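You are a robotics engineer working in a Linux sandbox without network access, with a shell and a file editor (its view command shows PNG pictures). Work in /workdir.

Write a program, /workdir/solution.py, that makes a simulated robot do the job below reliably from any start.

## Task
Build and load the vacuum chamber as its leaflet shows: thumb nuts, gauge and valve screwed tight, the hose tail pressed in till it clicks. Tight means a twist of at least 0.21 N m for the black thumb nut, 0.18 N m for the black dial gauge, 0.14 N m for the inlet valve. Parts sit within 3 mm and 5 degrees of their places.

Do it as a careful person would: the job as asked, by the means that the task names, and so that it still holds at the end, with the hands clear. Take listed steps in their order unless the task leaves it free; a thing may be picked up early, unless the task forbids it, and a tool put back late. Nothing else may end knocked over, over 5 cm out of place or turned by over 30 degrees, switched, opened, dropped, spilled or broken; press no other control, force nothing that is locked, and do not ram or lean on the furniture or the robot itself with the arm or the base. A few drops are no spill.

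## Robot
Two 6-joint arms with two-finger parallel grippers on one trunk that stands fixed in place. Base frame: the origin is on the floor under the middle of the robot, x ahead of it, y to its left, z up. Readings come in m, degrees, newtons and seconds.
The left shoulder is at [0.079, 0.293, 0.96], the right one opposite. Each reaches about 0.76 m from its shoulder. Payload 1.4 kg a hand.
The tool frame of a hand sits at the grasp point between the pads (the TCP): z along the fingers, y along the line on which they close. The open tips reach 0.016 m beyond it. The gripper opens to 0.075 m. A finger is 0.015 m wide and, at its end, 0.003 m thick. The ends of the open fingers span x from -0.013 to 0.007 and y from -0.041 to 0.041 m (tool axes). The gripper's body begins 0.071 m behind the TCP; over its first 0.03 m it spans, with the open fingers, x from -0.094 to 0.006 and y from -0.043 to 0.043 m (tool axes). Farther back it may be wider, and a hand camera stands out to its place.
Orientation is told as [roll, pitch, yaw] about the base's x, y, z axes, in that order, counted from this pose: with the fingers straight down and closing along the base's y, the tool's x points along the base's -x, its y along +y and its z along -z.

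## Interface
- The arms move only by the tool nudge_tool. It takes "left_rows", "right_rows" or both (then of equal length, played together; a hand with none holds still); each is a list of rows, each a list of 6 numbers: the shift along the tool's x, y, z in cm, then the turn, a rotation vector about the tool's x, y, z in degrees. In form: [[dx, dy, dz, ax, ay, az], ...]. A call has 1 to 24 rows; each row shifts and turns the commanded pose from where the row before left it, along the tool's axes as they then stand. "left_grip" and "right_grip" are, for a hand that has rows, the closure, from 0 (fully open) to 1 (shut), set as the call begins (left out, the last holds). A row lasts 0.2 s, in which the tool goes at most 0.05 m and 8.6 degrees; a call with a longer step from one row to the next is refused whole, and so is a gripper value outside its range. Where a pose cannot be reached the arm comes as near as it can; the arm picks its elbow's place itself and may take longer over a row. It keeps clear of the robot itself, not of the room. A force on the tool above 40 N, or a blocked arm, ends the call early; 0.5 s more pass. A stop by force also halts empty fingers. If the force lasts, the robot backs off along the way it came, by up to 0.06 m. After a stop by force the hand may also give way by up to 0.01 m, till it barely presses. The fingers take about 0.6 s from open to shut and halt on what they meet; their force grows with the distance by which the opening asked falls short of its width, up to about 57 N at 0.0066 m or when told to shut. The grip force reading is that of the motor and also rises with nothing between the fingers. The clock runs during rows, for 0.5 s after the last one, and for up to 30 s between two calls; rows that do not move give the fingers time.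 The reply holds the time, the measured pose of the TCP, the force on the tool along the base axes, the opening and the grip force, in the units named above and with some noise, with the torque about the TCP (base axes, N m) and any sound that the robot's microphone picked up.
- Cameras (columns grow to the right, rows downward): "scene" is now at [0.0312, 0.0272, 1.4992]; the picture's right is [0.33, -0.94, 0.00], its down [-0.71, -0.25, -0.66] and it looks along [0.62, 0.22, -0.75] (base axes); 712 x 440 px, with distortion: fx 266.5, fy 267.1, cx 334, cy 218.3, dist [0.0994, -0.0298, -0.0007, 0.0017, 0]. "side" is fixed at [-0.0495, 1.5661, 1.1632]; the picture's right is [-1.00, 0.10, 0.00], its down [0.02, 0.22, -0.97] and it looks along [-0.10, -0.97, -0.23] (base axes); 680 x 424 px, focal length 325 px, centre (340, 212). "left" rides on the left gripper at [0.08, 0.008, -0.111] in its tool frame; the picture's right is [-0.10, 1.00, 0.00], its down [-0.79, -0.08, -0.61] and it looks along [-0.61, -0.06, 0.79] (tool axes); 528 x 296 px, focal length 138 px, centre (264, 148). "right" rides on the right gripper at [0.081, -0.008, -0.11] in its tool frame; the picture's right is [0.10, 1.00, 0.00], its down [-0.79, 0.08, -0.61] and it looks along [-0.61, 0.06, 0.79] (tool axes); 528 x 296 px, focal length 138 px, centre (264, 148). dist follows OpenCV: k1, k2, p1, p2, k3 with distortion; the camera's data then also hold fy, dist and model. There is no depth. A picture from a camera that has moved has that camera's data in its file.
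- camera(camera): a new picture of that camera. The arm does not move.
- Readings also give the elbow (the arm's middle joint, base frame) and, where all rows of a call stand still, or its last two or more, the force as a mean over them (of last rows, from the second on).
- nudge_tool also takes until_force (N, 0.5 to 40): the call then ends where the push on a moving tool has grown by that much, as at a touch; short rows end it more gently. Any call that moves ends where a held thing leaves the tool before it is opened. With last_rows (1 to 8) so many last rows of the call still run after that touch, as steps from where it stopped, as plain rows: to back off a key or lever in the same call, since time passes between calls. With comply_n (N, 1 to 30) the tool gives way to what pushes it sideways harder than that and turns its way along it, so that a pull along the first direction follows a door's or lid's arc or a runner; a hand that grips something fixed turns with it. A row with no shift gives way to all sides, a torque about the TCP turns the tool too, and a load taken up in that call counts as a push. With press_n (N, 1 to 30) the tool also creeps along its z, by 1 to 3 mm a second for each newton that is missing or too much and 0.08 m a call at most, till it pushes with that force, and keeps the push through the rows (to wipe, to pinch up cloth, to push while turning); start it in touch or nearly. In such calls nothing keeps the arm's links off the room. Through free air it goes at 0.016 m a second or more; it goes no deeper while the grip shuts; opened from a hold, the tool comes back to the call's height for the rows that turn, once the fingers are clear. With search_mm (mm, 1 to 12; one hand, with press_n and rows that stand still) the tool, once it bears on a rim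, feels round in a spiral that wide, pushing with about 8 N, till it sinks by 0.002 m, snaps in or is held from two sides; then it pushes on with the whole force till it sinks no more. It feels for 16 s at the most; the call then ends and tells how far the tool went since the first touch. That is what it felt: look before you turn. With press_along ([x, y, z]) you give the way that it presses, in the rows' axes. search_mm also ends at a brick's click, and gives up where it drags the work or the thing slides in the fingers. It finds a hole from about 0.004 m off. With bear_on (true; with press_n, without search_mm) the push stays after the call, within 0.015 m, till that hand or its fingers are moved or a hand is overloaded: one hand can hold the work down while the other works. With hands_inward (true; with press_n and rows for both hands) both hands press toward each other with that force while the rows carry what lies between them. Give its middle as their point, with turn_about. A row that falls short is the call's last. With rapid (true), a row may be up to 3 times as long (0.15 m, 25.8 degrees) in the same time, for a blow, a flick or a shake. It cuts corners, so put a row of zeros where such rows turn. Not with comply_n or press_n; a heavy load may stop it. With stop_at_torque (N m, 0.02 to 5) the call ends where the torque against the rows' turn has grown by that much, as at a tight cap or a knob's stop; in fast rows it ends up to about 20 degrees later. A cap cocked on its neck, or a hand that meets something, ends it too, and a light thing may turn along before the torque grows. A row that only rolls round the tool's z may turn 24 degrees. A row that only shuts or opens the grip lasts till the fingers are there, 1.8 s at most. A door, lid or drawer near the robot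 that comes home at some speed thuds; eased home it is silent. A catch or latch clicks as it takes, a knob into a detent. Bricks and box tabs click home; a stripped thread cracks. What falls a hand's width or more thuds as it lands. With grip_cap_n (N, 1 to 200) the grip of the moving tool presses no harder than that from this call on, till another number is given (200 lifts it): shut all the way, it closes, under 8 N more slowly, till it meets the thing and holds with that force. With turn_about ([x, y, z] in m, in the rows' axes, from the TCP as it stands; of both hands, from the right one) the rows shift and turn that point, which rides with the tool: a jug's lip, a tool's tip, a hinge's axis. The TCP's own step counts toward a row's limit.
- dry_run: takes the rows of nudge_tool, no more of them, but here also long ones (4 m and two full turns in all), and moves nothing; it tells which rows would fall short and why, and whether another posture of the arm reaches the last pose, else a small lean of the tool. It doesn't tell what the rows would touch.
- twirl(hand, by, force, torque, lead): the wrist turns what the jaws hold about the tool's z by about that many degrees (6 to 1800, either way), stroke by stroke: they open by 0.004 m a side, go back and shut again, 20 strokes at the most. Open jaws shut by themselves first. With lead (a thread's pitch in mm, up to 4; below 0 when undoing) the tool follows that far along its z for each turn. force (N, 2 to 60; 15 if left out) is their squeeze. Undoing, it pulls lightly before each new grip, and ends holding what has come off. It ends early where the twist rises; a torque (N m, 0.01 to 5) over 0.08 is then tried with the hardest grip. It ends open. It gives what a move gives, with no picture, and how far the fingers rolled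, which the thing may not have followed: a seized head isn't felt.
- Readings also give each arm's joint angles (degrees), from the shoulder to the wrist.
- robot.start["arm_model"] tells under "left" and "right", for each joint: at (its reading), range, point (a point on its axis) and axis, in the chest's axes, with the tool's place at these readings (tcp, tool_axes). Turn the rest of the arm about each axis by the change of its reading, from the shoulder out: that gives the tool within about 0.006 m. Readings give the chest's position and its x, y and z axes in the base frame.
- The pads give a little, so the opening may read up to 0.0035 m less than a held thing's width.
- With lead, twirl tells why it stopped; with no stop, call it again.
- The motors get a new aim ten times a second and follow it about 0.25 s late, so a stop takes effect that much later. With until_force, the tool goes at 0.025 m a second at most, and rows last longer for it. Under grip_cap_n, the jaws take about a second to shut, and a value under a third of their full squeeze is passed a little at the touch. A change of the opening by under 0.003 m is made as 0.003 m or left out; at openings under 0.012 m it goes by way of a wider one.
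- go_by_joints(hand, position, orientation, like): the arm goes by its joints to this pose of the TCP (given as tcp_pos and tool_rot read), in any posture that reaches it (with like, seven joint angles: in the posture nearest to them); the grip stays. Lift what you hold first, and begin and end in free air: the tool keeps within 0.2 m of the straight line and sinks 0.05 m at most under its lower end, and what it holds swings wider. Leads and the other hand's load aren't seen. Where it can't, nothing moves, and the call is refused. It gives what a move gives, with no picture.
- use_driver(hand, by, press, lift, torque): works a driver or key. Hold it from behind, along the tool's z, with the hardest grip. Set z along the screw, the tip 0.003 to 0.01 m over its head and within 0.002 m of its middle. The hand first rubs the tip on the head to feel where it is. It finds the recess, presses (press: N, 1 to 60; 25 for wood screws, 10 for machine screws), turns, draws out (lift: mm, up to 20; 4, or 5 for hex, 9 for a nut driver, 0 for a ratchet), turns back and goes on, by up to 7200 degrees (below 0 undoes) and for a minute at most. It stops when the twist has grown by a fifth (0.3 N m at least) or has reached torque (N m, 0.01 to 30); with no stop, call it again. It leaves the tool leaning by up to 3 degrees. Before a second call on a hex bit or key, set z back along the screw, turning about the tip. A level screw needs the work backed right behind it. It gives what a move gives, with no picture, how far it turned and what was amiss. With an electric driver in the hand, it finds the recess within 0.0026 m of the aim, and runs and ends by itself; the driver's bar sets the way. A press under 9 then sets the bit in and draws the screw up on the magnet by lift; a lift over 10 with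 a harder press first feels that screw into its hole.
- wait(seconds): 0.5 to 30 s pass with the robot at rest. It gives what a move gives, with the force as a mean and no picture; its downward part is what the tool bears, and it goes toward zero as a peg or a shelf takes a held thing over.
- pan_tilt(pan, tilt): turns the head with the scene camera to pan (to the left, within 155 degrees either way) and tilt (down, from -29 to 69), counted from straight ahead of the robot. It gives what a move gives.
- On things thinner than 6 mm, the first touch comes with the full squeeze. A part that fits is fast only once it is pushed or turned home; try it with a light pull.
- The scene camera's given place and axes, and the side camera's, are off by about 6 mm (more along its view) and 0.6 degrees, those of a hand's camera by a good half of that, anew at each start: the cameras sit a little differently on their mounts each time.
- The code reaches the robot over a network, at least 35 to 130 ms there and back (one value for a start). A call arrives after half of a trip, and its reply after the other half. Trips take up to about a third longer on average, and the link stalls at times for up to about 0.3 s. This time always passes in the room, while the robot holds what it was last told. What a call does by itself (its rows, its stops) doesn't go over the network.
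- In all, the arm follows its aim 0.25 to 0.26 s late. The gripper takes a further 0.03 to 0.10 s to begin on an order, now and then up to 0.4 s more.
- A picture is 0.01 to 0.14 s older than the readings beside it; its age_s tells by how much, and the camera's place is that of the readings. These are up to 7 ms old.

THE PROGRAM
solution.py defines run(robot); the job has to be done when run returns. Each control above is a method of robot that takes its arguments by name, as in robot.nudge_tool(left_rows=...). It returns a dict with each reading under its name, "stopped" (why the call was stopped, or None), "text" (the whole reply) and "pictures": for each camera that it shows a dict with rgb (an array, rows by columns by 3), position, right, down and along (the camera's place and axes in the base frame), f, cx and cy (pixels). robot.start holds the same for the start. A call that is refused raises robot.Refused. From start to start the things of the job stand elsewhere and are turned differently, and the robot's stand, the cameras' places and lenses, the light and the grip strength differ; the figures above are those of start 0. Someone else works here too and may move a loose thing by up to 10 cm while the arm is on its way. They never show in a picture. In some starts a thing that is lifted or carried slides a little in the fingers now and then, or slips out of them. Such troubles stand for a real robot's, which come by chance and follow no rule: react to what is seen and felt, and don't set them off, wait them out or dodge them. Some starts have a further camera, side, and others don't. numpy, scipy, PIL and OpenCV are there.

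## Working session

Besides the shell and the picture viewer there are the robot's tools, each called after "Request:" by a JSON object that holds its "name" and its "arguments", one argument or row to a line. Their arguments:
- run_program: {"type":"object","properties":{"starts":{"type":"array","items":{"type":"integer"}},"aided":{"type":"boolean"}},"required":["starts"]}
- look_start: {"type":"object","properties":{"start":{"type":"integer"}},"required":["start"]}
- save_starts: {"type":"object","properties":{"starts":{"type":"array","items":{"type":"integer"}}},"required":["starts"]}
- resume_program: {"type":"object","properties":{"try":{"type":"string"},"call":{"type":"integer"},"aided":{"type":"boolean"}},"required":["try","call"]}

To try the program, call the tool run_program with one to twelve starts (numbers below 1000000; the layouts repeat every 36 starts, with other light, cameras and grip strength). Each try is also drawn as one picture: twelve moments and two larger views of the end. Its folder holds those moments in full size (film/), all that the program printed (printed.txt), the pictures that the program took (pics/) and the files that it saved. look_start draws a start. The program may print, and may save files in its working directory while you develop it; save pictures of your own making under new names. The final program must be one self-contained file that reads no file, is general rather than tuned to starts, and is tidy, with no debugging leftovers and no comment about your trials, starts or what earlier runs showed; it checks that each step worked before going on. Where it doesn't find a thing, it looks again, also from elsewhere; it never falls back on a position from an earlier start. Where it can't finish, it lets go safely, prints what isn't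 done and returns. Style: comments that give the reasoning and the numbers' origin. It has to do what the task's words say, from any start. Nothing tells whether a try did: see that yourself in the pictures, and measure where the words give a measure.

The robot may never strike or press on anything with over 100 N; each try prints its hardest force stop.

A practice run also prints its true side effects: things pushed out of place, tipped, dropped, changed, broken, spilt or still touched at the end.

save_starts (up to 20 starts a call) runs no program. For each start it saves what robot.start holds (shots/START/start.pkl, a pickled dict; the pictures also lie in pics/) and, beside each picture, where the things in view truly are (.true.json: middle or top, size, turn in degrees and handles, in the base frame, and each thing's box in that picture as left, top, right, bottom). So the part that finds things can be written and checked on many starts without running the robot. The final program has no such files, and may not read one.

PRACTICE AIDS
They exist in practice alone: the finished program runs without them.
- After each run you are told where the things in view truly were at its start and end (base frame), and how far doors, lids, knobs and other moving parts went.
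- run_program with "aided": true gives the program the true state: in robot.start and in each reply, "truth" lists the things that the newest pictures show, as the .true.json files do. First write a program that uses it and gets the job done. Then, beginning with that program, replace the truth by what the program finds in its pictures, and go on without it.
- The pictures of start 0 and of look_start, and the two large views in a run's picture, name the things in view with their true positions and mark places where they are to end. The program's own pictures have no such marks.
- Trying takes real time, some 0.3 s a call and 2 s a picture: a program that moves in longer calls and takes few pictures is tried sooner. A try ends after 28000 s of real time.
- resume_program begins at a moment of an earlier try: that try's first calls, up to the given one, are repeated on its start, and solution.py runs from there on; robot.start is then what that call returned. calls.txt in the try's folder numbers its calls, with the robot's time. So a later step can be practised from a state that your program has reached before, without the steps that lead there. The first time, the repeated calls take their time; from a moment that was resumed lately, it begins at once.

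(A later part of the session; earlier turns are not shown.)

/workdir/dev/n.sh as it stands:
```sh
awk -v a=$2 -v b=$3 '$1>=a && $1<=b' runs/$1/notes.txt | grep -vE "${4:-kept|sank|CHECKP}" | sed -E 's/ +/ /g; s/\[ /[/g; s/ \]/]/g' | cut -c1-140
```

```bash
cd /workdir && grep -h "out of reach" runs/036_start*/notes.txt | cut -c1-330 | head -3; bash dev/n.sh 036_start7 373 425 "sank|CHECK|anchor" | cut -c1-140 | head -24; python dev/tr.py 036_start7 373 425 "red rim" "xxx" all | head; bash dev/n.sh 036_start6 352 372 "sank|CHECK|anchor" | sed -E 's/np.float64//g; s/array//g'| cut -c1-140;  bash dev/n.sh 036_start6 728 750 "sank|CHECK|anchor" | cut -c1-140
```

```text
1567    ~ right hand out of reach, approached as far as the arm can: row 4 (row 4: the arm would meet the robot's body; short by 0.003 m and 0.0 degrees)
1567 FAILED the right arm was stopped: out of reach
1595    ~ right hand out of reach, approached as far as the arm can: row 5 (row 5: the arm would meet the robot's body; short by 0.004 m and 1.0 degrees)
 373 SITS tube [0.12 -0.53 1.29] [-0.58 0.39 0.] 0.35 0.84
 373 PLAN red gasket left 0.90 30.00 13.00
 375 sight red gasket [5.63 5.32 1.23] -0.00 1.00 0.91
 377 sight red gasket [1.63 2.47 2.22] -0.00 0.99 0.91
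 384 at grasp [10.3 4.93 2.07] [1.4 -1.57 0.68]
 384 FAILED the fingers do not get round the red gasket
 391 watch 3.52 False [-77.65 -121.49 157.91]
 393 watch 3.83 False [-115.24 51.6 110.98]
 396 inspected red gasket [672.51 492.05 740.] 0.52 [670.7 490.6 741.4] yaw -0.0 tilt 0.4
 399 sightings []
 399 watch 5.70 False [-32.46 -83.59 77.99]
 402 sightings [(np.float64(-0.22), array([682., 543., 740.])), (np.float64(-0.11), array([661., 462., 740.])), (np.float64(-0.08), array([7
 402 watch 3.03 False [-47.46 -125.66 239.35]
 404 watch 2.26 False [-213.37 30.81 187.97]
 407 inspected red gasket [682. 543. 740.] 0.62 [675.8 494.5 743.8] yaw -0.0 tilt 0.5
 407 watch 3.55 False [-35.25 -136.91 179.16]
 410 watch 3.40 False [-118.28 52.94 151.14]
 413 inspected red gasket [661. 462. 740.] 0.64 [673.3 493.9 743.5] yaw -0.0 tilt 0.3
 413 watch 2.90 False [-28.43 -219.85 191.39]
 416 sightings [(np.float64(-0.34), array([667., 504., 740.])), (np.float64(-0.2), array([622., 576., 740.])), (np.float64(-0.2), array([712
 418 watch 3.26 False [-117.44 81.42 121.01]
 420 watch 3.31 False [-44.03 -141.4 178.76]
 423 inspected red gasket [667. 504. 740.] 0.78 [671.8 491.7 744.4] yaw 0.0 tilt 1.2
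 423 PLAN red gasket left 1.03 36.00 13.00
373 red(196,406 z0 y76 t0) | 
 352 SITS tube [-1.24 -0.83 1.51] [-0.34 0.02 0.] 0.42 0.58
 352 PLAN red gasket left 1.49 42.00 13.00
 354 sight red gasket [-1.62 -1.99 3.08] 0.00 0.34 0.95
 354 FAILED the red gasket is not where it was
 358 watch 2.81 True [-155.38 14.45 89.88]
 359 watch 1.61 False [-186.74 -128.94 190.44]
 361 inspected red gasket [701.17 377.87 740.] 0.77 [691.1 379.1 748.4] yaw 0.0 tilt 0.7
 361 PLAN red gasket left 1.25 42.00 13.00
 363 sight red gasket [4.48 -2.22 -3.41] 0.24 0.98 0.98
 365 sight red gasket [-1.2 1.56 -2.49] 0.25 0.98 0.89
 371 at grasp [2.14 0.3 0.01] [0.31 0.64 0.19]
 372 opening 12.00 17.5
 728 off [-0.91 3.97 4.47] -0.24
 729 off [-6.2 1.37 -4.] -0.27
 730 off [-1.28 0.15 -3.44] 0.24
 731 turned nut 559.80 lag -0.13 Mz 0.02 F [-2.4 -2.1 -0.1] off [-3.24 2.9 -4.38] 29.00
 732 off [4.29 -0.99 -0.34] -0.14
 734 turned nut 698.92 lag 0.74 Mz -0.02 F [-5.1 -3. 1.2] off [-3.5 1.97 -1.54] 28.50
 735 off [0.83 0.08 -1.66] 0.12
 737 turned nut 838.82 lag 0.22 Mz 0.06 F [-3.6 -3.9 0.2] off [-2.87 2.45 -4.02] 29.50
 738 off [-1.74 -1.66 -2.] 0.17
 740 turned nut 977.39 lag 1.60 Mz 0.10 F [-2.6 -1.3 -1.1] off [-24.82 5.12 -9.53] 1.50
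 740 FAILED the fingers have slipped off the nut
 744 CRANK nut right 140.00 36.00
 747 screw [0.16 0.12 0.36] [0.06 -0.01 -0.] 1.00 0.74
 748 off [-1.38 -2.21 -8.86] -0.18
```

```bash
cd /workdir && for s in 3 5 6; do echo == $s; grep -E "CRANK|turned" runs/036_start$s/notes.txt | awk '/CRANK/{printf "\n%s %s %s %s:", $1,$3,$4,$5} /turned/{printf " %d/%.2f", $4,$8}' | sed -E 's/( [0-9]+\/-?0\.0[0-9]){3,}/ .../g'; echo; grep -E "press|pulled|heard" runs/036_start$s/notes.txt | sed -E 's/ +/ /g' | cut -c1-100; done
```

```text
== 3

1006 nut left 200.00: ...
1059 nut left 215.00: ...
1122 nut left 140.00: ... 2146/0.14 2184/0.24 2208/0.20 2236/0.08 2283/0.14 2321/0.14 2360/0.14 2399/0.13 2438/0.19 2469/0.06 2499/0.14 2538/0.17 2571/0.14 2610/0.18 2638/0.11 2681/0.15 2718/0.14 2757/0.13 2778/0.09 2823/0.16 2858/0.21 2887/0.18 2917/0.10 2962/0.14 3000/0.16 3035/0.15 3057/0.10 3101/0.13 3141/0.15 3178/0.16 3214/0.03 3264/0.14 3302/0.13 3342/0.27 3361/0.20 3390/0.47
1236 nut left 210.00: 2091/0.41
1246 nut left 215.00: 2093/0.26 2112/0.31 2124/0.47
1257 nut left 140.00: 3398/0.20 3425/0.87
1278 nut left 210.00: 2098/0.18 2129/0.42
== 5

1229 nut right 215.00: ... 860/0.10 ...
1281 nut left 220.00: ...
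1343 nut right 140.00: ... 1678/0.10 ... 2190/0.16 2225/0.39
1401 nut right 215.00: 2094/0.13 2133/0.25 2154/0.33 2163/0.31 2175/0.45
1413 nut left 220.00: 2094/0.07 2142/0.17 2173/0.41
1424 nut right 150.00: 2231/0.45
1435 nut right 215.00: 2181/0.47
1534 valve right 160.00: ... 1090/0.39
1616 gauge left 150.00: ... 864/0.10 ... 1089/0.97
1702 press 14 [-0.99 -1.51 -3.05] [ 0.6 -0.4 11. ] 8.60
1703 press 20 [-2.37 -2.09 -4.63] [ 0. 0.3 17.6] 8.60
1704 ~ heard: snap
1704 press 26 [-3.27 -2.66 -9.57] [-0.9 -0.9 21.4] 8.60
== 6

590 nut right 215.00: ...
644 nut left 225.00: ...
702 nut right 140.00: ... 977/0.10
744 nut right 140.00: ... 2376/0.19 2406/0.51
801 nut right 215.00: 2094/0.15 2130/0.22 2156/0.42
810 nut left 210.00: 2095/0.06 2144/0.22 2168/0.46
821 nut right 140.00: 2411/0.54
830 nut right 215.00: 2162/0.33 2172/0.42
928 valve right 160.00: ... 1088/0.16 1111/0.59
1309 gauge right 140.00: ... 1096/0.84
1396 press 14 [-2.02 0.09 -2.83] [ 0.5 -0.5 11.9] 8.50
1397 press 20 [-2.72 -1.43 -4.33] [ 0.1 0.1 16.2] 8.50
1398 ~ heard: snap
1398 press 26 [-4.24 -2.23 -8.27] [ 1.4 1.8 21.2] 8.50
```

```bash
cd /workdir; ls; wc -l src/*.py; ls runs | tail -5; nproc; free -g
```

```text
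backups
build.py
dev
pics
runs
shots
solution.py
src
start0
   184 src/a_geometry.py
   164 src/b_shapes.py
   219 src/c_vision.py
   367 src/d_arm.py
   156 src/e_calibration.py
   165 src/f_parts.py
   144 src/g_finding.py
   146 src/h_planning.py
   231 src/i_cell.py
   149 src/ib_seeking.py
   130 src/j_grips.py
   315 src/k_handling.py
   183 src/l_arranging.py
   214 src/m_screwing.py
   193 src/n_job.py
  2960 total
036_start3
036_start5
036_start6
036_start7
fake
2
               total        used        free      shared  buff/cache   available
Mem:               3           0           3           0           0           3
Swap:              0           0           0
```

```bash
cd /workdir; cat src/a_geometry.py src/b_shapes.py src/c_vision.py
```

```text
import contextlib
import copy
import itertools

import cv2
import numpy as np
from scipy.spatial import ConvexHull, cKDTree
from scipy.spatial.distance import cdist
from scipy.spatial.transform import Rotation

MM = 1e-3
DEG = np.pi / 180
EX, EY, EZ = np.eye(3)
FINGERS_DOWN = np.diag([-1.0, 1.0, -1.0])  # tool axes at roll = pitch = yaw = 0


class Failed(Exception):
    """A step, or one attempt at it, did not work out."""


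# ---------------------------------------------------------------------------
# Poses: 4 x 4 matrices, in metres and radians; most helpers also take stacks.
# ---------------------------------------------------------------------------

def pose(rotation=None, at=(0, 0, 0)):
    T = np.eye(4)
    if rotation is not None:
        T[:3, :3] = rotation
    T[:3, 3] = at
    return T


def inverse(T):
    out = np.zeros_like(T)
    out[..., :3, :3] = np.swapaxes(T[..., :3, :3], -1, -2)
    out[..., :3, 3] = -np.einsum("...ji,...j->...i", T[..., :3, :3], T[..., :3, 3])
    out[..., 3, 3] = 1
    return out


def apply(T, points):
    return np.asarray(points, float) @ T[:3, :3].T + T[:3, 3]


def turn(vector):
    return cv2.Rodrigues(np.asarray(vector, float))[0]


def turn_vector(rotation):
    return Rotation.from_matrix(rotation[..., :3, :3]).as_rotvec()


def flat(x=0.0, y=0.0, z=0.0, yaw=0.0):
    return pose(turn(yaw * EZ), (x, y, z))


def nudged(x):
    """The pose for a small shift x[:3] and turn x[3:]."""
    return pose(turn(x[3:]), x[:3])


def shifted(T, by):
    return pose(T[:3, :3], T[:3, 3] + by)


def lifted(T, by):
    return shifted(T, by * EZ)


def turned(T, vector):
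    """T turned about its own origin, by a vector in the base's axes."""
    return pose(turn(vector) @ T[:3, :3], T[:3, 3])


def yaw_of(T):
    return np.arctan2(T[1, 0] - T[0, 1], T[0, 0] + T[1, 1])


def tilt_of(T):
    return np.arccos(np.clip(T[2, 2], -1, 1))


def toppled(T):
    return tilt_of(T) > 25 * DEG


def wrapped(angle, period=2 * np.pi):
    return (angle + period / 2) % period - period / 2


def norm(v):
    return np.sqrt(np.sum(np.square(v), axis=-1))


def unit(v):
    return v / (norm(v)[..., None] + 1e-12)


def hand_axes(heading, lean=0.0, roll=0.0):
    """Fingers down, rolled about themselves, then leaned out toward `heading`."""
    return turn(heading * EZ) @ turn(-lean * EY) @ turn(roll * EZ) @ FINGERS_DOWN


# ---------------------------------------------------------------------------
# Kinematics. The lengths are those of robot.start["arm_model"], turned to the
# posture with the upper arm upright, the forearm level and the fingers down.
# ---------------------------------------------------------------------------

JOINTS = [0, 1, 3, 4, 5, 6]  # the third of the seven angles read is a dummy
SQUARE = np.array([0, 0, 90, 90, 90, 0]) * DEG
LOWEST = np.array([-148, -88, 2, -88, 2, -118]) * DEG
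HIGHEST = np.array([173, 118, 175, 88, 178, 118]) * DEG
SHOULDER = np.array([0.020, 0, 0])
UPPER_ARM = np.array([0, 0, 0.264])
FOREARM = np.array([0.245, 0, 0.060])
WRIST_DROP = np.array([0, 0, -0.074])
WRIST_TO_TCP = np.array([0.044, 0, 0.1663])  # tool axes


def about(axis, angle):
    """Stack of rotations about base axis 0, 1 or 2."""
    R = np.zeros(np.shape(angle) + (3, 3))
    i, j = (axis + 1) % 3, (axis + 2) % 3
    R[..., axis, axis] = 1
    R[..., i, i] = R[..., j, j] = np.cos(angle)
    R[..., j, i] = np.sin(angle)
    R[..., i, j] = -R[..., j, i]
    return R


class Chain:
    def __init__(self, side):
        self.sign = 1 if side == "left" else -1
        self.root = np.array([0.06, 0.3 * self.sign, 0.96])

    def frames(self, q):
        """Tool pose, and a point on each joint's axis with its direction."""
        d, s = np.moveaxis(np.asarray(q) - SQUARE, -1, 0), self.sign
        r1 = about(2, -s * d[0])
        r2, r3, r4 = (r1 @ about(1, d[1:k].sum(0)) for k in (2, 3, 4))
        r5 = r4 @ about(0, s * d[4])
        tool = r5 @ about(2, s * d[5]) @ FINGERS_DOWN
        shoulder = self.root + r1 @ SHOULDER
        elbow = shoulder + r2 @ UPPER_ARM
        knuckle = elbow + r3 @ FOREARM
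        wrist = knuckle + r4 @ WRIST_DROP
        T = np.zeros(d.shape[1:] + (4, 4))
        T[..., :3, :3], T[..., :3, 3], T[..., 3, 3] = tool, wrist + tool @ WRIST_TO_TCP, 1
        points = np.stack([self.root + 0 * wrist, shoulder, elbow, knuckle, wrist, wrist], -2)
        axes = np.stack([-s * r1[..., 2], r1[..., 1], r1[..., 1], r1[..., 1],
                         s * r4[..., 0], s * r5[..., 2]], -2)
        return T, points, axes

    def tool(self, q):
        return self.frames(q)[0]

    def jacobian(self, q, point=(0, 0, 0)):
        """Shift of a point (tool axes) and turn of the tool, per joint angle."""
        T, points, axes = self.frames(q)
        return np.vstack([np.cross(axes, apply(T, point) - points).T, axes.T])

    def solve(self, T):
        """Elbow-up joint angles for tool poses; NaN where the arm is too short."""
        s = self.sign
        wrist = T[..., :3, 3] - T[..., :3, :3] @ WRIST_TO_TCP - self.root
        heading = np.arctan2(wrist[..., 1], wrist[..., 0])
        M = about(2, -heading) @ T[..., :3, :3] @ FINGERS_DOWN
        pitch = np.arctan2(M[..., 0, 2], M[..., 2, 2])
        out = norm(wrist[..., :2]) - SHOULDER[0] - WRIST_DROP[2] * np.sin(pitch)
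        up = wrist[..., 2] - WRIST_DROP[2] * np.cos(pitch)
        a, b, c = UPPER_ARM[2], norm(FOREARM), np.hypot(out, up)
        with np.errstate(invalid="ignore"):
            q2 = np.arctan2(out, up) - np.arccos((a * a + c * c - b * b) / (2 * a * c))
            q3 = np.arccos((c * c - a * a - b * b) / (2 * a * b)) - np.arctan2(FOREARM[0], FOREARM[2])
        return SQUARE + np.stack([-s * heading, q2, q3, pitch - q2 - q3,
                                  -s * np.arcsin(np.clip(M[..., 1, 2], -1, 1)),
                                  s * np.arctan2(M[..., 1, 0], M[..., 1, 1])], -1)

    def wrist_load(self, q):
        """Torque of the hand's weight (about 1.1 kg) on the three wrist joints."""
        T, points, axes = self.frames(q)
        middle = T[..., :3, 3] + T[..., :3, :3] @ np.array([-0.028, 0, -0.125])
        torque = np.sum(axes * np.cross(middle[..., None, :] - points, -11 * EZ), -1)
        return torque * np.array([0, 0, 0, 1, 1, 1])


# ---------------------------------------------------------------------------
# Solids. A part is a list of them; they give its edges for the cameras, tell
# what they hide, and how far a point is from them. Sizes are given in mm.
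# `tone` is the change of colour from outside an outline to inside it, as
# (brightness, red - green, blue - brightness); None where it has no fixed sign.
# ---------------------------------------------------------------------------

def spaced(length, pitch=2 * MM, least=2):
    count = max(least, int(round(length / pitch)))
    return (np.arange(count) + 0.5) / count


def edge(points, along, face_a, face_b, eye):
    """Samples of an edge between two faces: place, way, inward way, faces seen."""
    seen = sum((np.sum(n * (eye - points), -1) > 0).astype(int) for n in (face_a, face_b))
    wide = lambda v: np.broadcast_to(v, points.shape)
    return np.column_stack([points, wide(along), wide(-(face_a + face_b)), seen])


class Solid:
    def __init__(self, z, at=(0, 0), frame=None, edges="tbs", tone=None, clear=False, weight=1.0):
        self.low, self.high = z[0] * MM, z[1] * MM
        self.frame = pose(at=(at[0] * MM, at[1] * MM, 0)) if frame is None else frame
        self.local = inverse(self.frame)
        self.wanted, self.tone, self.clear, self.weight = edges, tone, clear, weight

    def moved(self, T):
        twin = copy.copy(self)
        twin.frame, twin.local = T @ self.frame, inverse(T @ self.frame)
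        return twin

    def curves(self, eye):
        """The wanted edges: t(op), b(ottom), s(ides); T and B are those of a hole."""
        for c in self.edges(apply(self.local, eye)):
            R = self.frame[:3, :3].T
            yield np.column_stack([apply(self.frame, c[:, :3]), c[:, 3:6] @ R, c[:, 6:9] @ R, c[:, 9]])

    def hides(self, points, eye):
        p = apply(self.local, points)
        way = apply(self.local, eye) - p
        length = norm(way)
        way = way / length[:, None]
        rise = np.where(np.abs(way[:, 2]) < 1e-9, 1e-9, way[:, 2])
        a, b = (self.low + 2e-5 - p[:, 2]) / rise, (self.high - 2e-5 - p[:, 2]) / rise
        near, far = np.maximum(np.minimum(a, b), 0), np.minimum(np.maximum(a, b), length)
        return self.chord(p[:, :2], way[:, :2], near, far) > 0.2 * MM

    def distance(self, points):
        p = apply(self.local, points)
        side = self.sideways(p[..., :2])
        ends = np.maximum(self.low - p[..., 2], p[..., 2] - self.high)
        return np.hypot(np.maximum(side, 0), np.maximum(ends, 0)) + np.minimum(np.maximum(side, ends), 0)


class Round(Solid):
    def __init__(self, radius, z, hole=0.0, **more):
        super().__init__(z, **more)
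        self.radius, self.hole = radius * MM, hole * MM

    def edges(self, eye):
        rims = (("t", self.radius, self.high, 1, 1), ("b", self.radius, self.low, 1, -1),
                ("T", self.hole, self.high, -1, 1), ("B", self.hole, self.low, -1, -1))
        for key, radius, z, outward, upward in rims:
            if key in self.wanted:
                a = 2 * np.pi * spaced(2 * np.pi * np.sqrt(radius * 6 * MM), 1.2 * MM)
                out = np.column_stack([np.cos(a), np.sin(a), 0 * a])
                yield edge(radius * out + z * EZ, np.cross(EZ, out), outward * out, upward * EZ, eye)
        if "s" in self.wanted:
            z = self.low + spaced(self.high - self.low) * (self.high - self.low)
            for side in (1, -1):
                a = np.arctan2(eye[1], eye[0]) + side * np.arccos(min(1, self.radius / norm(eye[:2])))
                out = np.array([np.cos(a), np.sin(a), 0])
                line = edge(self.radius * out + np.outer(z, EZ), EZ, out, out, eye)
                line[:, 9] = 1
                yield line

    def chord(self, p, way, near, far):
        a, b, c = np.sum(way * way, 1) + 1e-12, np.sum(p * way, 1), np.sum(p * p, 1)

        def within(radius):
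            half = np.sqrt(np.maximum(b * b - a * (c - radius ** 2), 0))
            return np.maximum(np.minimum(far, (half - b) / a) - np.maximum(near, (-half - b) / a), 0)
        return within(self.radius - 2e-5) - (within(self.hole + 2e-5) if self.hole else 0)

    def sideways(self, p):
        r = norm(p)
        return np.maximum(r - self.radius, self.hole - r) if self.hole else r - self.radius

    def footprint(self):
        a = 2 * np.pi * spaced(2 * np.pi * self.radius, 12 * MM, 8)
        return self.radius * np.column_stack([np.cos(a), np.sin(a)])


class Glass(Round):
    """A clear tube. Each wall that the eye looks through adds to its tint: those steps are its edges."""

    def edges(self, eye):
        a = 2 * np.pi * spaced(1, 1 / 120)
        out = np.column_stack([np.cos(a), np.sin(a), 0 * a])
        near = out @ eye > self.radius
        for z, upward in ((self.high, 1), (self.low, -1)):
            radius = np.where(near == (upward * (eye[2] - z) > 0), self.hole, self.radius)
            yield np.column_stack([radius[:, None] * out + z * EZ, np.cross(EZ, out), 0 * out - upward * EZ, 1 + 0 * a])
        yield from super().edges(eye)


class Prism(Solid):
    """A convex polygon, corners counterclockwise, drawn out along z."""

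    def __init__(self, corners, z, **more):
        super().__init__(z, **more)
        self.corners = np.array(corners, float) * MM
        self.sides = np.roll(self.corners, -1, 0) - self.corners
        self.normals = unit(self.sides[:, ::-1] * [1, -1])
        self.offsets = np.sum(self.normals * self.corners, 1)

    def edges(self, eye):
        faces = np.column_stack([self.normals, 0 * self.offsets])
        for k, (corner, side) in enumerate(zip(self.corners, self.sides)):
            line = np.r_[corner, 0] + np.outer(spaced(norm(side), least=1), np.r_[side, 0])
            for key, z, upward in (("t", self.high, EZ), ("b", self.low, -EZ)):
                if key in self.wanted:
                    yield edge(line + z * EZ, unit(np.r_[side, 0]), faces[k], upward, eye)
            if "s" in self.wanted:
                z = self.low + spaced(self.high - self.low) * (self.high - self.low)
                yield edge(np.r_[corner, 0] + np.outer(z, EZ), EZ, faces[k], faces[k - 1], eye)

    def chord(self, p, way, near, far):
        rate = way @ self.normals.T
        rate = np.where(np.abs(rate) < 1e-9, 1e-9, rate)
        t = (self.offsets - 2e-5 - p @ self.normals.T) / rate
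        return (np.minimum(np.where(rate > 0, t, 9).min(1), far)
                - np.maximum(np.where(rate < 0, t, -9).max(1), near))

    def sideways(self, p):
        return (p @ self.normals.T - self.offsets).max(-1)

    def footprint(self):
        return np.vstack([c + np.outer(spaced(norm(s), 12 * MM, 1) - spaced(norm(s), 12 * MM, 1)[0], s)
                          for c, s in zip(self.corners, self.sides)])


def box(x, y, z, **more):
    return Prism([(x[0], y[0]), (x[1], y[0]), (x[1], y[1]), (x[0], y[1])], z, **more)


def hexagon(radius, z, start=0.0, **more):
    a = start + np.arange(6) * np.pi / 3
    return Prism(radius * np.column_stack([np.cos(a), np.sin(a)]), z, **more)


class Wire:
    """A bare outline that hides nothing; `inward` points to the part's side of it."""
    clear, weight = True, 1.0

    def __init__(self, corners, inward, tone):
        self.corners, self.inward, self.tone = np.array(corners, float) * MM, np.array(inward, float), tone

    def curves(self, eye):
        for a, b in zip(self.corners, self.corners[1:]):
            line = a + np.outer(spaced(1, 0.125), b - a)
            yield np.column_stack([line, np.tile(np.r_[unit(b - a), self.inward, 1], (len(line), 1))])


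# ---------------------------------------------------------------------------
# Pictures, and fitting a part's edges to them
# ---------------------------------------------------------------------------

def sample(image, pixels):
    shape = pixels.shape[:-1]
    u, v = pixels.reshape(shape[0], -1, 2).astype(np.float32).transpose(2, 0, 1)
    out = cv2.remap(image, u, v, cv2.INTER_CUBIC, borderMode=cv2.BORDER_REPLICATE)
    return out.reshape(shape + image.shape[2:])


class View:
    """One picture as a pinhole camera at the pose T (x right, y down, z ahead)."""

    def __init__(self, picture):
        self.f = picture["f"]
        self.middle = np.array([picture["cx"], picture["cy"]]) - 0.5  # counted from pixel centres
        self.K = np.array([[self.f, 0, self.middle[0]], [0, self.f, self.middle[1]], [0, 0, 1]])
        self.rgb = np.ascontiguousarray(picture["rgb"])
        self.free = np.ones(self.rgb.shape[:2], np.uint8)  # 0 where the robot is in the way
        if "dist" in picture:
            lens = self.K.copy()
            lens[1, 1] = picture.get("fy", self.f)
            maps = cv2.initUndistortRectifyMap(lens, np.array(picture["dist"], float), None, self.K,
                                               self.free.shape[::-1], cv2.CV_32FC1)
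            self.rgb = cv2.remap(self.rgb, *maps, cv2.INTER_CUBIC)
            self.free = cv2.erode(cv2.remap(self.free, *maps, cv2.INTER_NEAREST), np.ones((5, 5)))
        axes = np.array([picture["right"], picture["down"], picture["along"]]).T
        self.T = pose(Rotation.from_matrix(axes).as_matrix(), picture["position"])
        self.arm = self.shares = None
        self.hands = []  # other hands that stood in the picture, as (solids, pose)
        self.balance(np.ones(3))

    def balance(self, gains):
        self.balanced = rgb = self.rgb.astype(np.float32) * np.asarray(gains, np.float32)
        light = rgb.mean(2)
        self.colour = cv2.GaussianBlur(np.dstack([light, rgb[..., 0] - rgb[..., 1], rgb[..., 2] - light]),
                                       (0, 0), 0.5)
        self.du, self.dv = (cv2.Scharr(self.colour, -1, *d) / 32 for d in ((1, 0), (0, 1)))

    def pixels(self, points):
        """Pixels of points in the camera's axes; those behind it land far outside."""
        ahead = points[..., 2:] > 0.01
        return np.where(ahead, points[..., :2] / np.maximum(points[..., 2:], 0.01) * self.f + self.middle, -99)

    def project(self, points):
        return self.pixels(apply(inverse(self.T), points))

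    def rays(self, pixels):
        flat_rays = np.concatenate([(pixels - self.middle) / self.f, np.ones(pixels.shape[:-1] + (1,))], -1)
        return unit(flat_rays @ self.T[:3, :3].T)

    def usable(self, pixels):
        rows, columns = self.free.shape
        u, v = np.moveaxis(np.round(pixels).astype(int), -1, 0)
        inside = (u > 1) & (u < columns - 2) & (v > 1) & (v < rows - 2)
        return inside & (self.free[np.clip(v, 0, rows - 1), np.clip(u, 0, columns - 1)] > 0)

    def cover(self, points, margin=2):
        """Mark the convex hull of these points (camera axes) as not usable."""
        points = points[points[:, 2] > 0.011]
        if len(points) > 2:
            hull = cv2.convexHull(np.round(np.clip(self.pixels(points), -3000, 3000)).astype(np.int32))
            cv2.fillConvexPoly(self.free, hull, 0)
            cv2.polylines(self.free, [hull], True, 0, 2 * margin)


def unhidden(points, eye, things):
    """Which points the eye sees past things, given as (solids, pose)."""
    shown = np.ones(len(points), bool)
    for solids, T in things:
        there, eye_there = apply(inverse(T), points), apply(inverse(T), eye)
        for solid in solids:
            if not solid.clear and shown.any():
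                shown[shown] = ~solid.hides(there[shown], eye_there)
    return shown


class Outline:
    """The edges of solids at the pose T that a view can see, as short samples."""

    def __init__(self, view, solids, T, others=(), masked=True):
        self.view, self.to_camera = view, inverse(view.T) @ T
        eye = inverse(self.to_camera)[:3, 3]
        curves = [(s, c) for s in solids for c in s.curves(eye)]
        per_curve = lambda values: np.repeat(np.array(values, float), [len(c) for _, c in curves], 0)
        data = np.vstack([c for _, c in curves])
        points, along, inward, faces = data[:, :3], data[:, 3:6], data[:, 6:9], data[:, 9]
        pixels = self.pixels(points)
        shown = (faces > 0) | (per_curve([s.clear for s, _ in curves]) > 0)
        shown[shown] = unhidden(points[shown], eye, [(solids, np.eye(4))])
        self.whole = max(shown.sum(), 1)
        shown &= view.usable(pixels) if masked else pixels[:, 0] > 0
        shown[shown] = unhidden(apply(T, points[shown]), view.T[:3, 3], [*others, *view.hands])
        # A crease close beside an outline would only be drawn to that stronger edge.
        crease = faces == 2
        if (shown & crease).any() and (shown & ~crease).any():
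            gap = cKDTree(pixels[shown & ~crease]).query(pixels[shown & crease])[0]
            shown[shown & crease] = gap > 2.5
        step = self.pixels(points + 1e-4 * along) - pixels
        normals = unit(step[:, ::-1] * [1, -1])
        normals[np.sum(normals * (self.pixels(points + 1e-4 * inward) - pixels), 1) < 0] *= -1
        tones = per_curve([(0, 0, 0) if s.tone is None else s.tone for s, _ in curves])
        tones[crease] = 0
        # Samples closer than a pixel and a half share their evidence.
        weights = per_curve([s.weight for s, _ in curves]) * np.where(crease, 0.5, 1)
        weights *= np.clip(norm(step) * 1e4 * 1.5 * MM, 0.1, 1.5) / 1.5
        self.all_points, self.shown = points, shown
        self.points, self.at, self.normals = points[shown], pixels[shown], normals[shown]
        self.tones, self.weights = tones[shown], weights[shown]
        self.curve = per_curve(range(len(curves)))[shown]

    def pixels(self, points):
        return self.view.pixels(apply(self.to_camera, points))

    def strength(self, gradient):
        """Edge strength from colour gradients (sample, position, channel)."""
        signed = np.einsum("npc,nc->np", gradient, self.tones)
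        return np.where(self.tones.any(1)[:, None], signed, norm(gradient))

    def measure(self, reach):
        """Offset in pixels to the picture's edge along each normal, and its clarity."""
        offsets = np.arange(-reach - 0.5, reach + 0.75, 0.25)
        at = self.at[:, None] + offsets[:, None] * self.normals[:, None]
        own = (sample(self.view.du, at) * self.normals[:, None, :1]
               + sample(self.view.dv, at) * self.normals[:, None, 1:])
        # Pooling along the curve lifts faint edges over the grain and the wood's streaks.
        pooled, count = own.copy(), np.ones(len(own))
        for k in (1, 2):
            near = (self.curve[k:] == self.curve[:-k]) & (norm(self.at[k:] - self.at[:-k]) < 8)
            pooled[k:] += own[:-k] * near[:, None, None]
            pooled[:-k] += own[k:] * near[:, None, None]
            count[k:] += near
            count[:-k] += near
        strength = np.maximum(self.strength(pooled / count[:, None, None]), 0)
        inner = strength[:, 1:-1]
        peaks = (inner >= strength[:, :-2]) & (inner > strength[:, 2:])
        merit = peaks * np.sqrt(inner) * np.exp(-(offsets[1:-1] / reach) ** 2)
        best, rows = merit.argmax(1) + 1, np.arange(len(merit))
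        before, peak, after = (strength[rows, best + k] for k in (-1, 0, 1))
        offset = offsets[best] + 0.125 * (before - after) / np.minimum(before - 2 * peak + after, -1e-6)
        clarity = np.clip((peak - 1.5) / 6, 0, 1) * (merit.max(1) > 0)  # the grain gives about 1.5
        return np.where(clarity > 0, offset, 0), clarity

    def jacobian(self):
        """Pixels along the normals per shift and turn of the part, in its own axes."""
        p = apply(self.to_camera, self.points)
        slope = np.column_stack([self.normals, -np.sum(self.normals * p[:, :2], 1) / p[:, 2]])
        slope = (slope * self.view.f / p[:, 2:]) @ self.to_camera[:3, :3]
        return np.column_stack([slope, np.cross(self.points, slope)])

    def evidence(self, at):
        """How well edges run through the samples if they lay at these pixels (sample, trial, 2)."""
        rows, columns = self.view.free.shape
        u, v = np.moveaxis(np.round(at).astype(int), -1, 0)
        u, v = np.clip(u, 0, columns - 1), np.clip(v, 0, rows - 1)
        du, dv, n = self.view.du[v, u], self.view.dv[v, u], self.normals[:, None]
        across = self.strength(du * n[..., :1] + dv * n[..., 1:])
        merit = np.clip(across - 0.5 * np.abs(self.strength(du * n[..., 1:] - dv * n[..., :1])), 0, 8)
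        return self.weights @ merit / self.weights.sum()

    def best_shift(self, radius):
        """The shift in whole pixels that puts the outline on the most edges."""
        steps = np.arange(-radius, radius + 1)
        shifts = np.stack(np.meshgrid(steps, steps), -1).reshape(-1, 2)
        merit = self.evidence(self.at[:, None] + shifts) * (1 - 0.1 * (norm(shifts) / radius) ** 2)
        return shifts[merit.argmax()], merit.max()

    def best_slide(self, T, radius):
        """The same for a level shift of the part, which stands at T, by up to `radius`."""
        pixel = norm(apply(self.to_camera, self.points.mean(0))) / self.view.f
        steps = np.linspace(-radius, radius, 2 * int(min(radius / pixel, 25)) + 3)
        shifts = np.stack(np.meshgrid(steps, steps, 0), -1).reshape(-1, 3)
        merit = self.evidence(self.pixels(self.points[:, None] + shifts @ T[:3, :3]))
        merit *= 1 - 0.1 * (norm(shifts) / radius) ** 2
        return shifts[merit.argmax()], merit.max()


def level_spread(T, spread):
    """The covariance, in the axes of T, of shifts (mm) and turns (degrees) along the base's axes."""
    to_part = np.kron(np.eye(2), T[:3, :3].T) * spread * np.repeat([MM, DEG], 3)
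    return to_part @ to_part.T


class Fit:
    """A part's pose from its edges in some views, held toward a prior.

    `spread` is the prior's standard deviation of shift (mm) and turn (degrees) in the
    part's axes, or its covariance. `match` is the share of the visible edges that were
    found where the pose puts them, and `seen` the share of the part in the best view.
    """

    def __init__(self, views, solids, T, spread, others=(), reaches=(4, 3, 2, 1.5, 1.5), start=None,
                 masked=True):
        spread = np.array(spread, float)
        covariance = spread if spread.ndim == 2 else np.diag((spread * np.repeat([MM, DEG], 3)) ** 2)
        prior = np.linalg.inv(covariance)
        self.T, self.match, self.seen, self.information = T if start is None else start, 0.0, 0.0, prior
        for reach in reaches:
            outlines = [Outline(view, solids, self.T, others, masked) for view in views]
            outlines = [o for o in outlines if len(o.at) > 5]
            if not outlines:
                self.match = self.seen = 0.0
                return
            offset, clarity = np.hstack([o.measure(reach) for o in outlines])
            J, weights = np.vstack([o.jacobian() for o in outlines]), np.hstack([o.weights for o in outlines])
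            back = inverse(self.T) @ T
            pull, step = prior @ np.r_[back[:3, 3], turn_vector(back)], np.zeros(6)
            for _ in range(6):
                miss = offset - J @ step
                # Neighbouring samples share their errors, so each counts as 0.7 px, not 0.3.
                w = weights * clarity / (1 + (miss / (0.4 * reach)) ** 2) ** 2 / 0.7 ** 2
                self.information = J.T @ (J * w[:, None]) + prior
                step = np.linalg.solve(self.information, J.T @ (w * offset) + pull)
            self.T = self.T @ nudged(step)
            self.match = weights @ (clarity * (np.abs(miss) < 0.7)) / weights.sum()
            self.seen = max(len(o.at) / o.whole for o in outlines)
```

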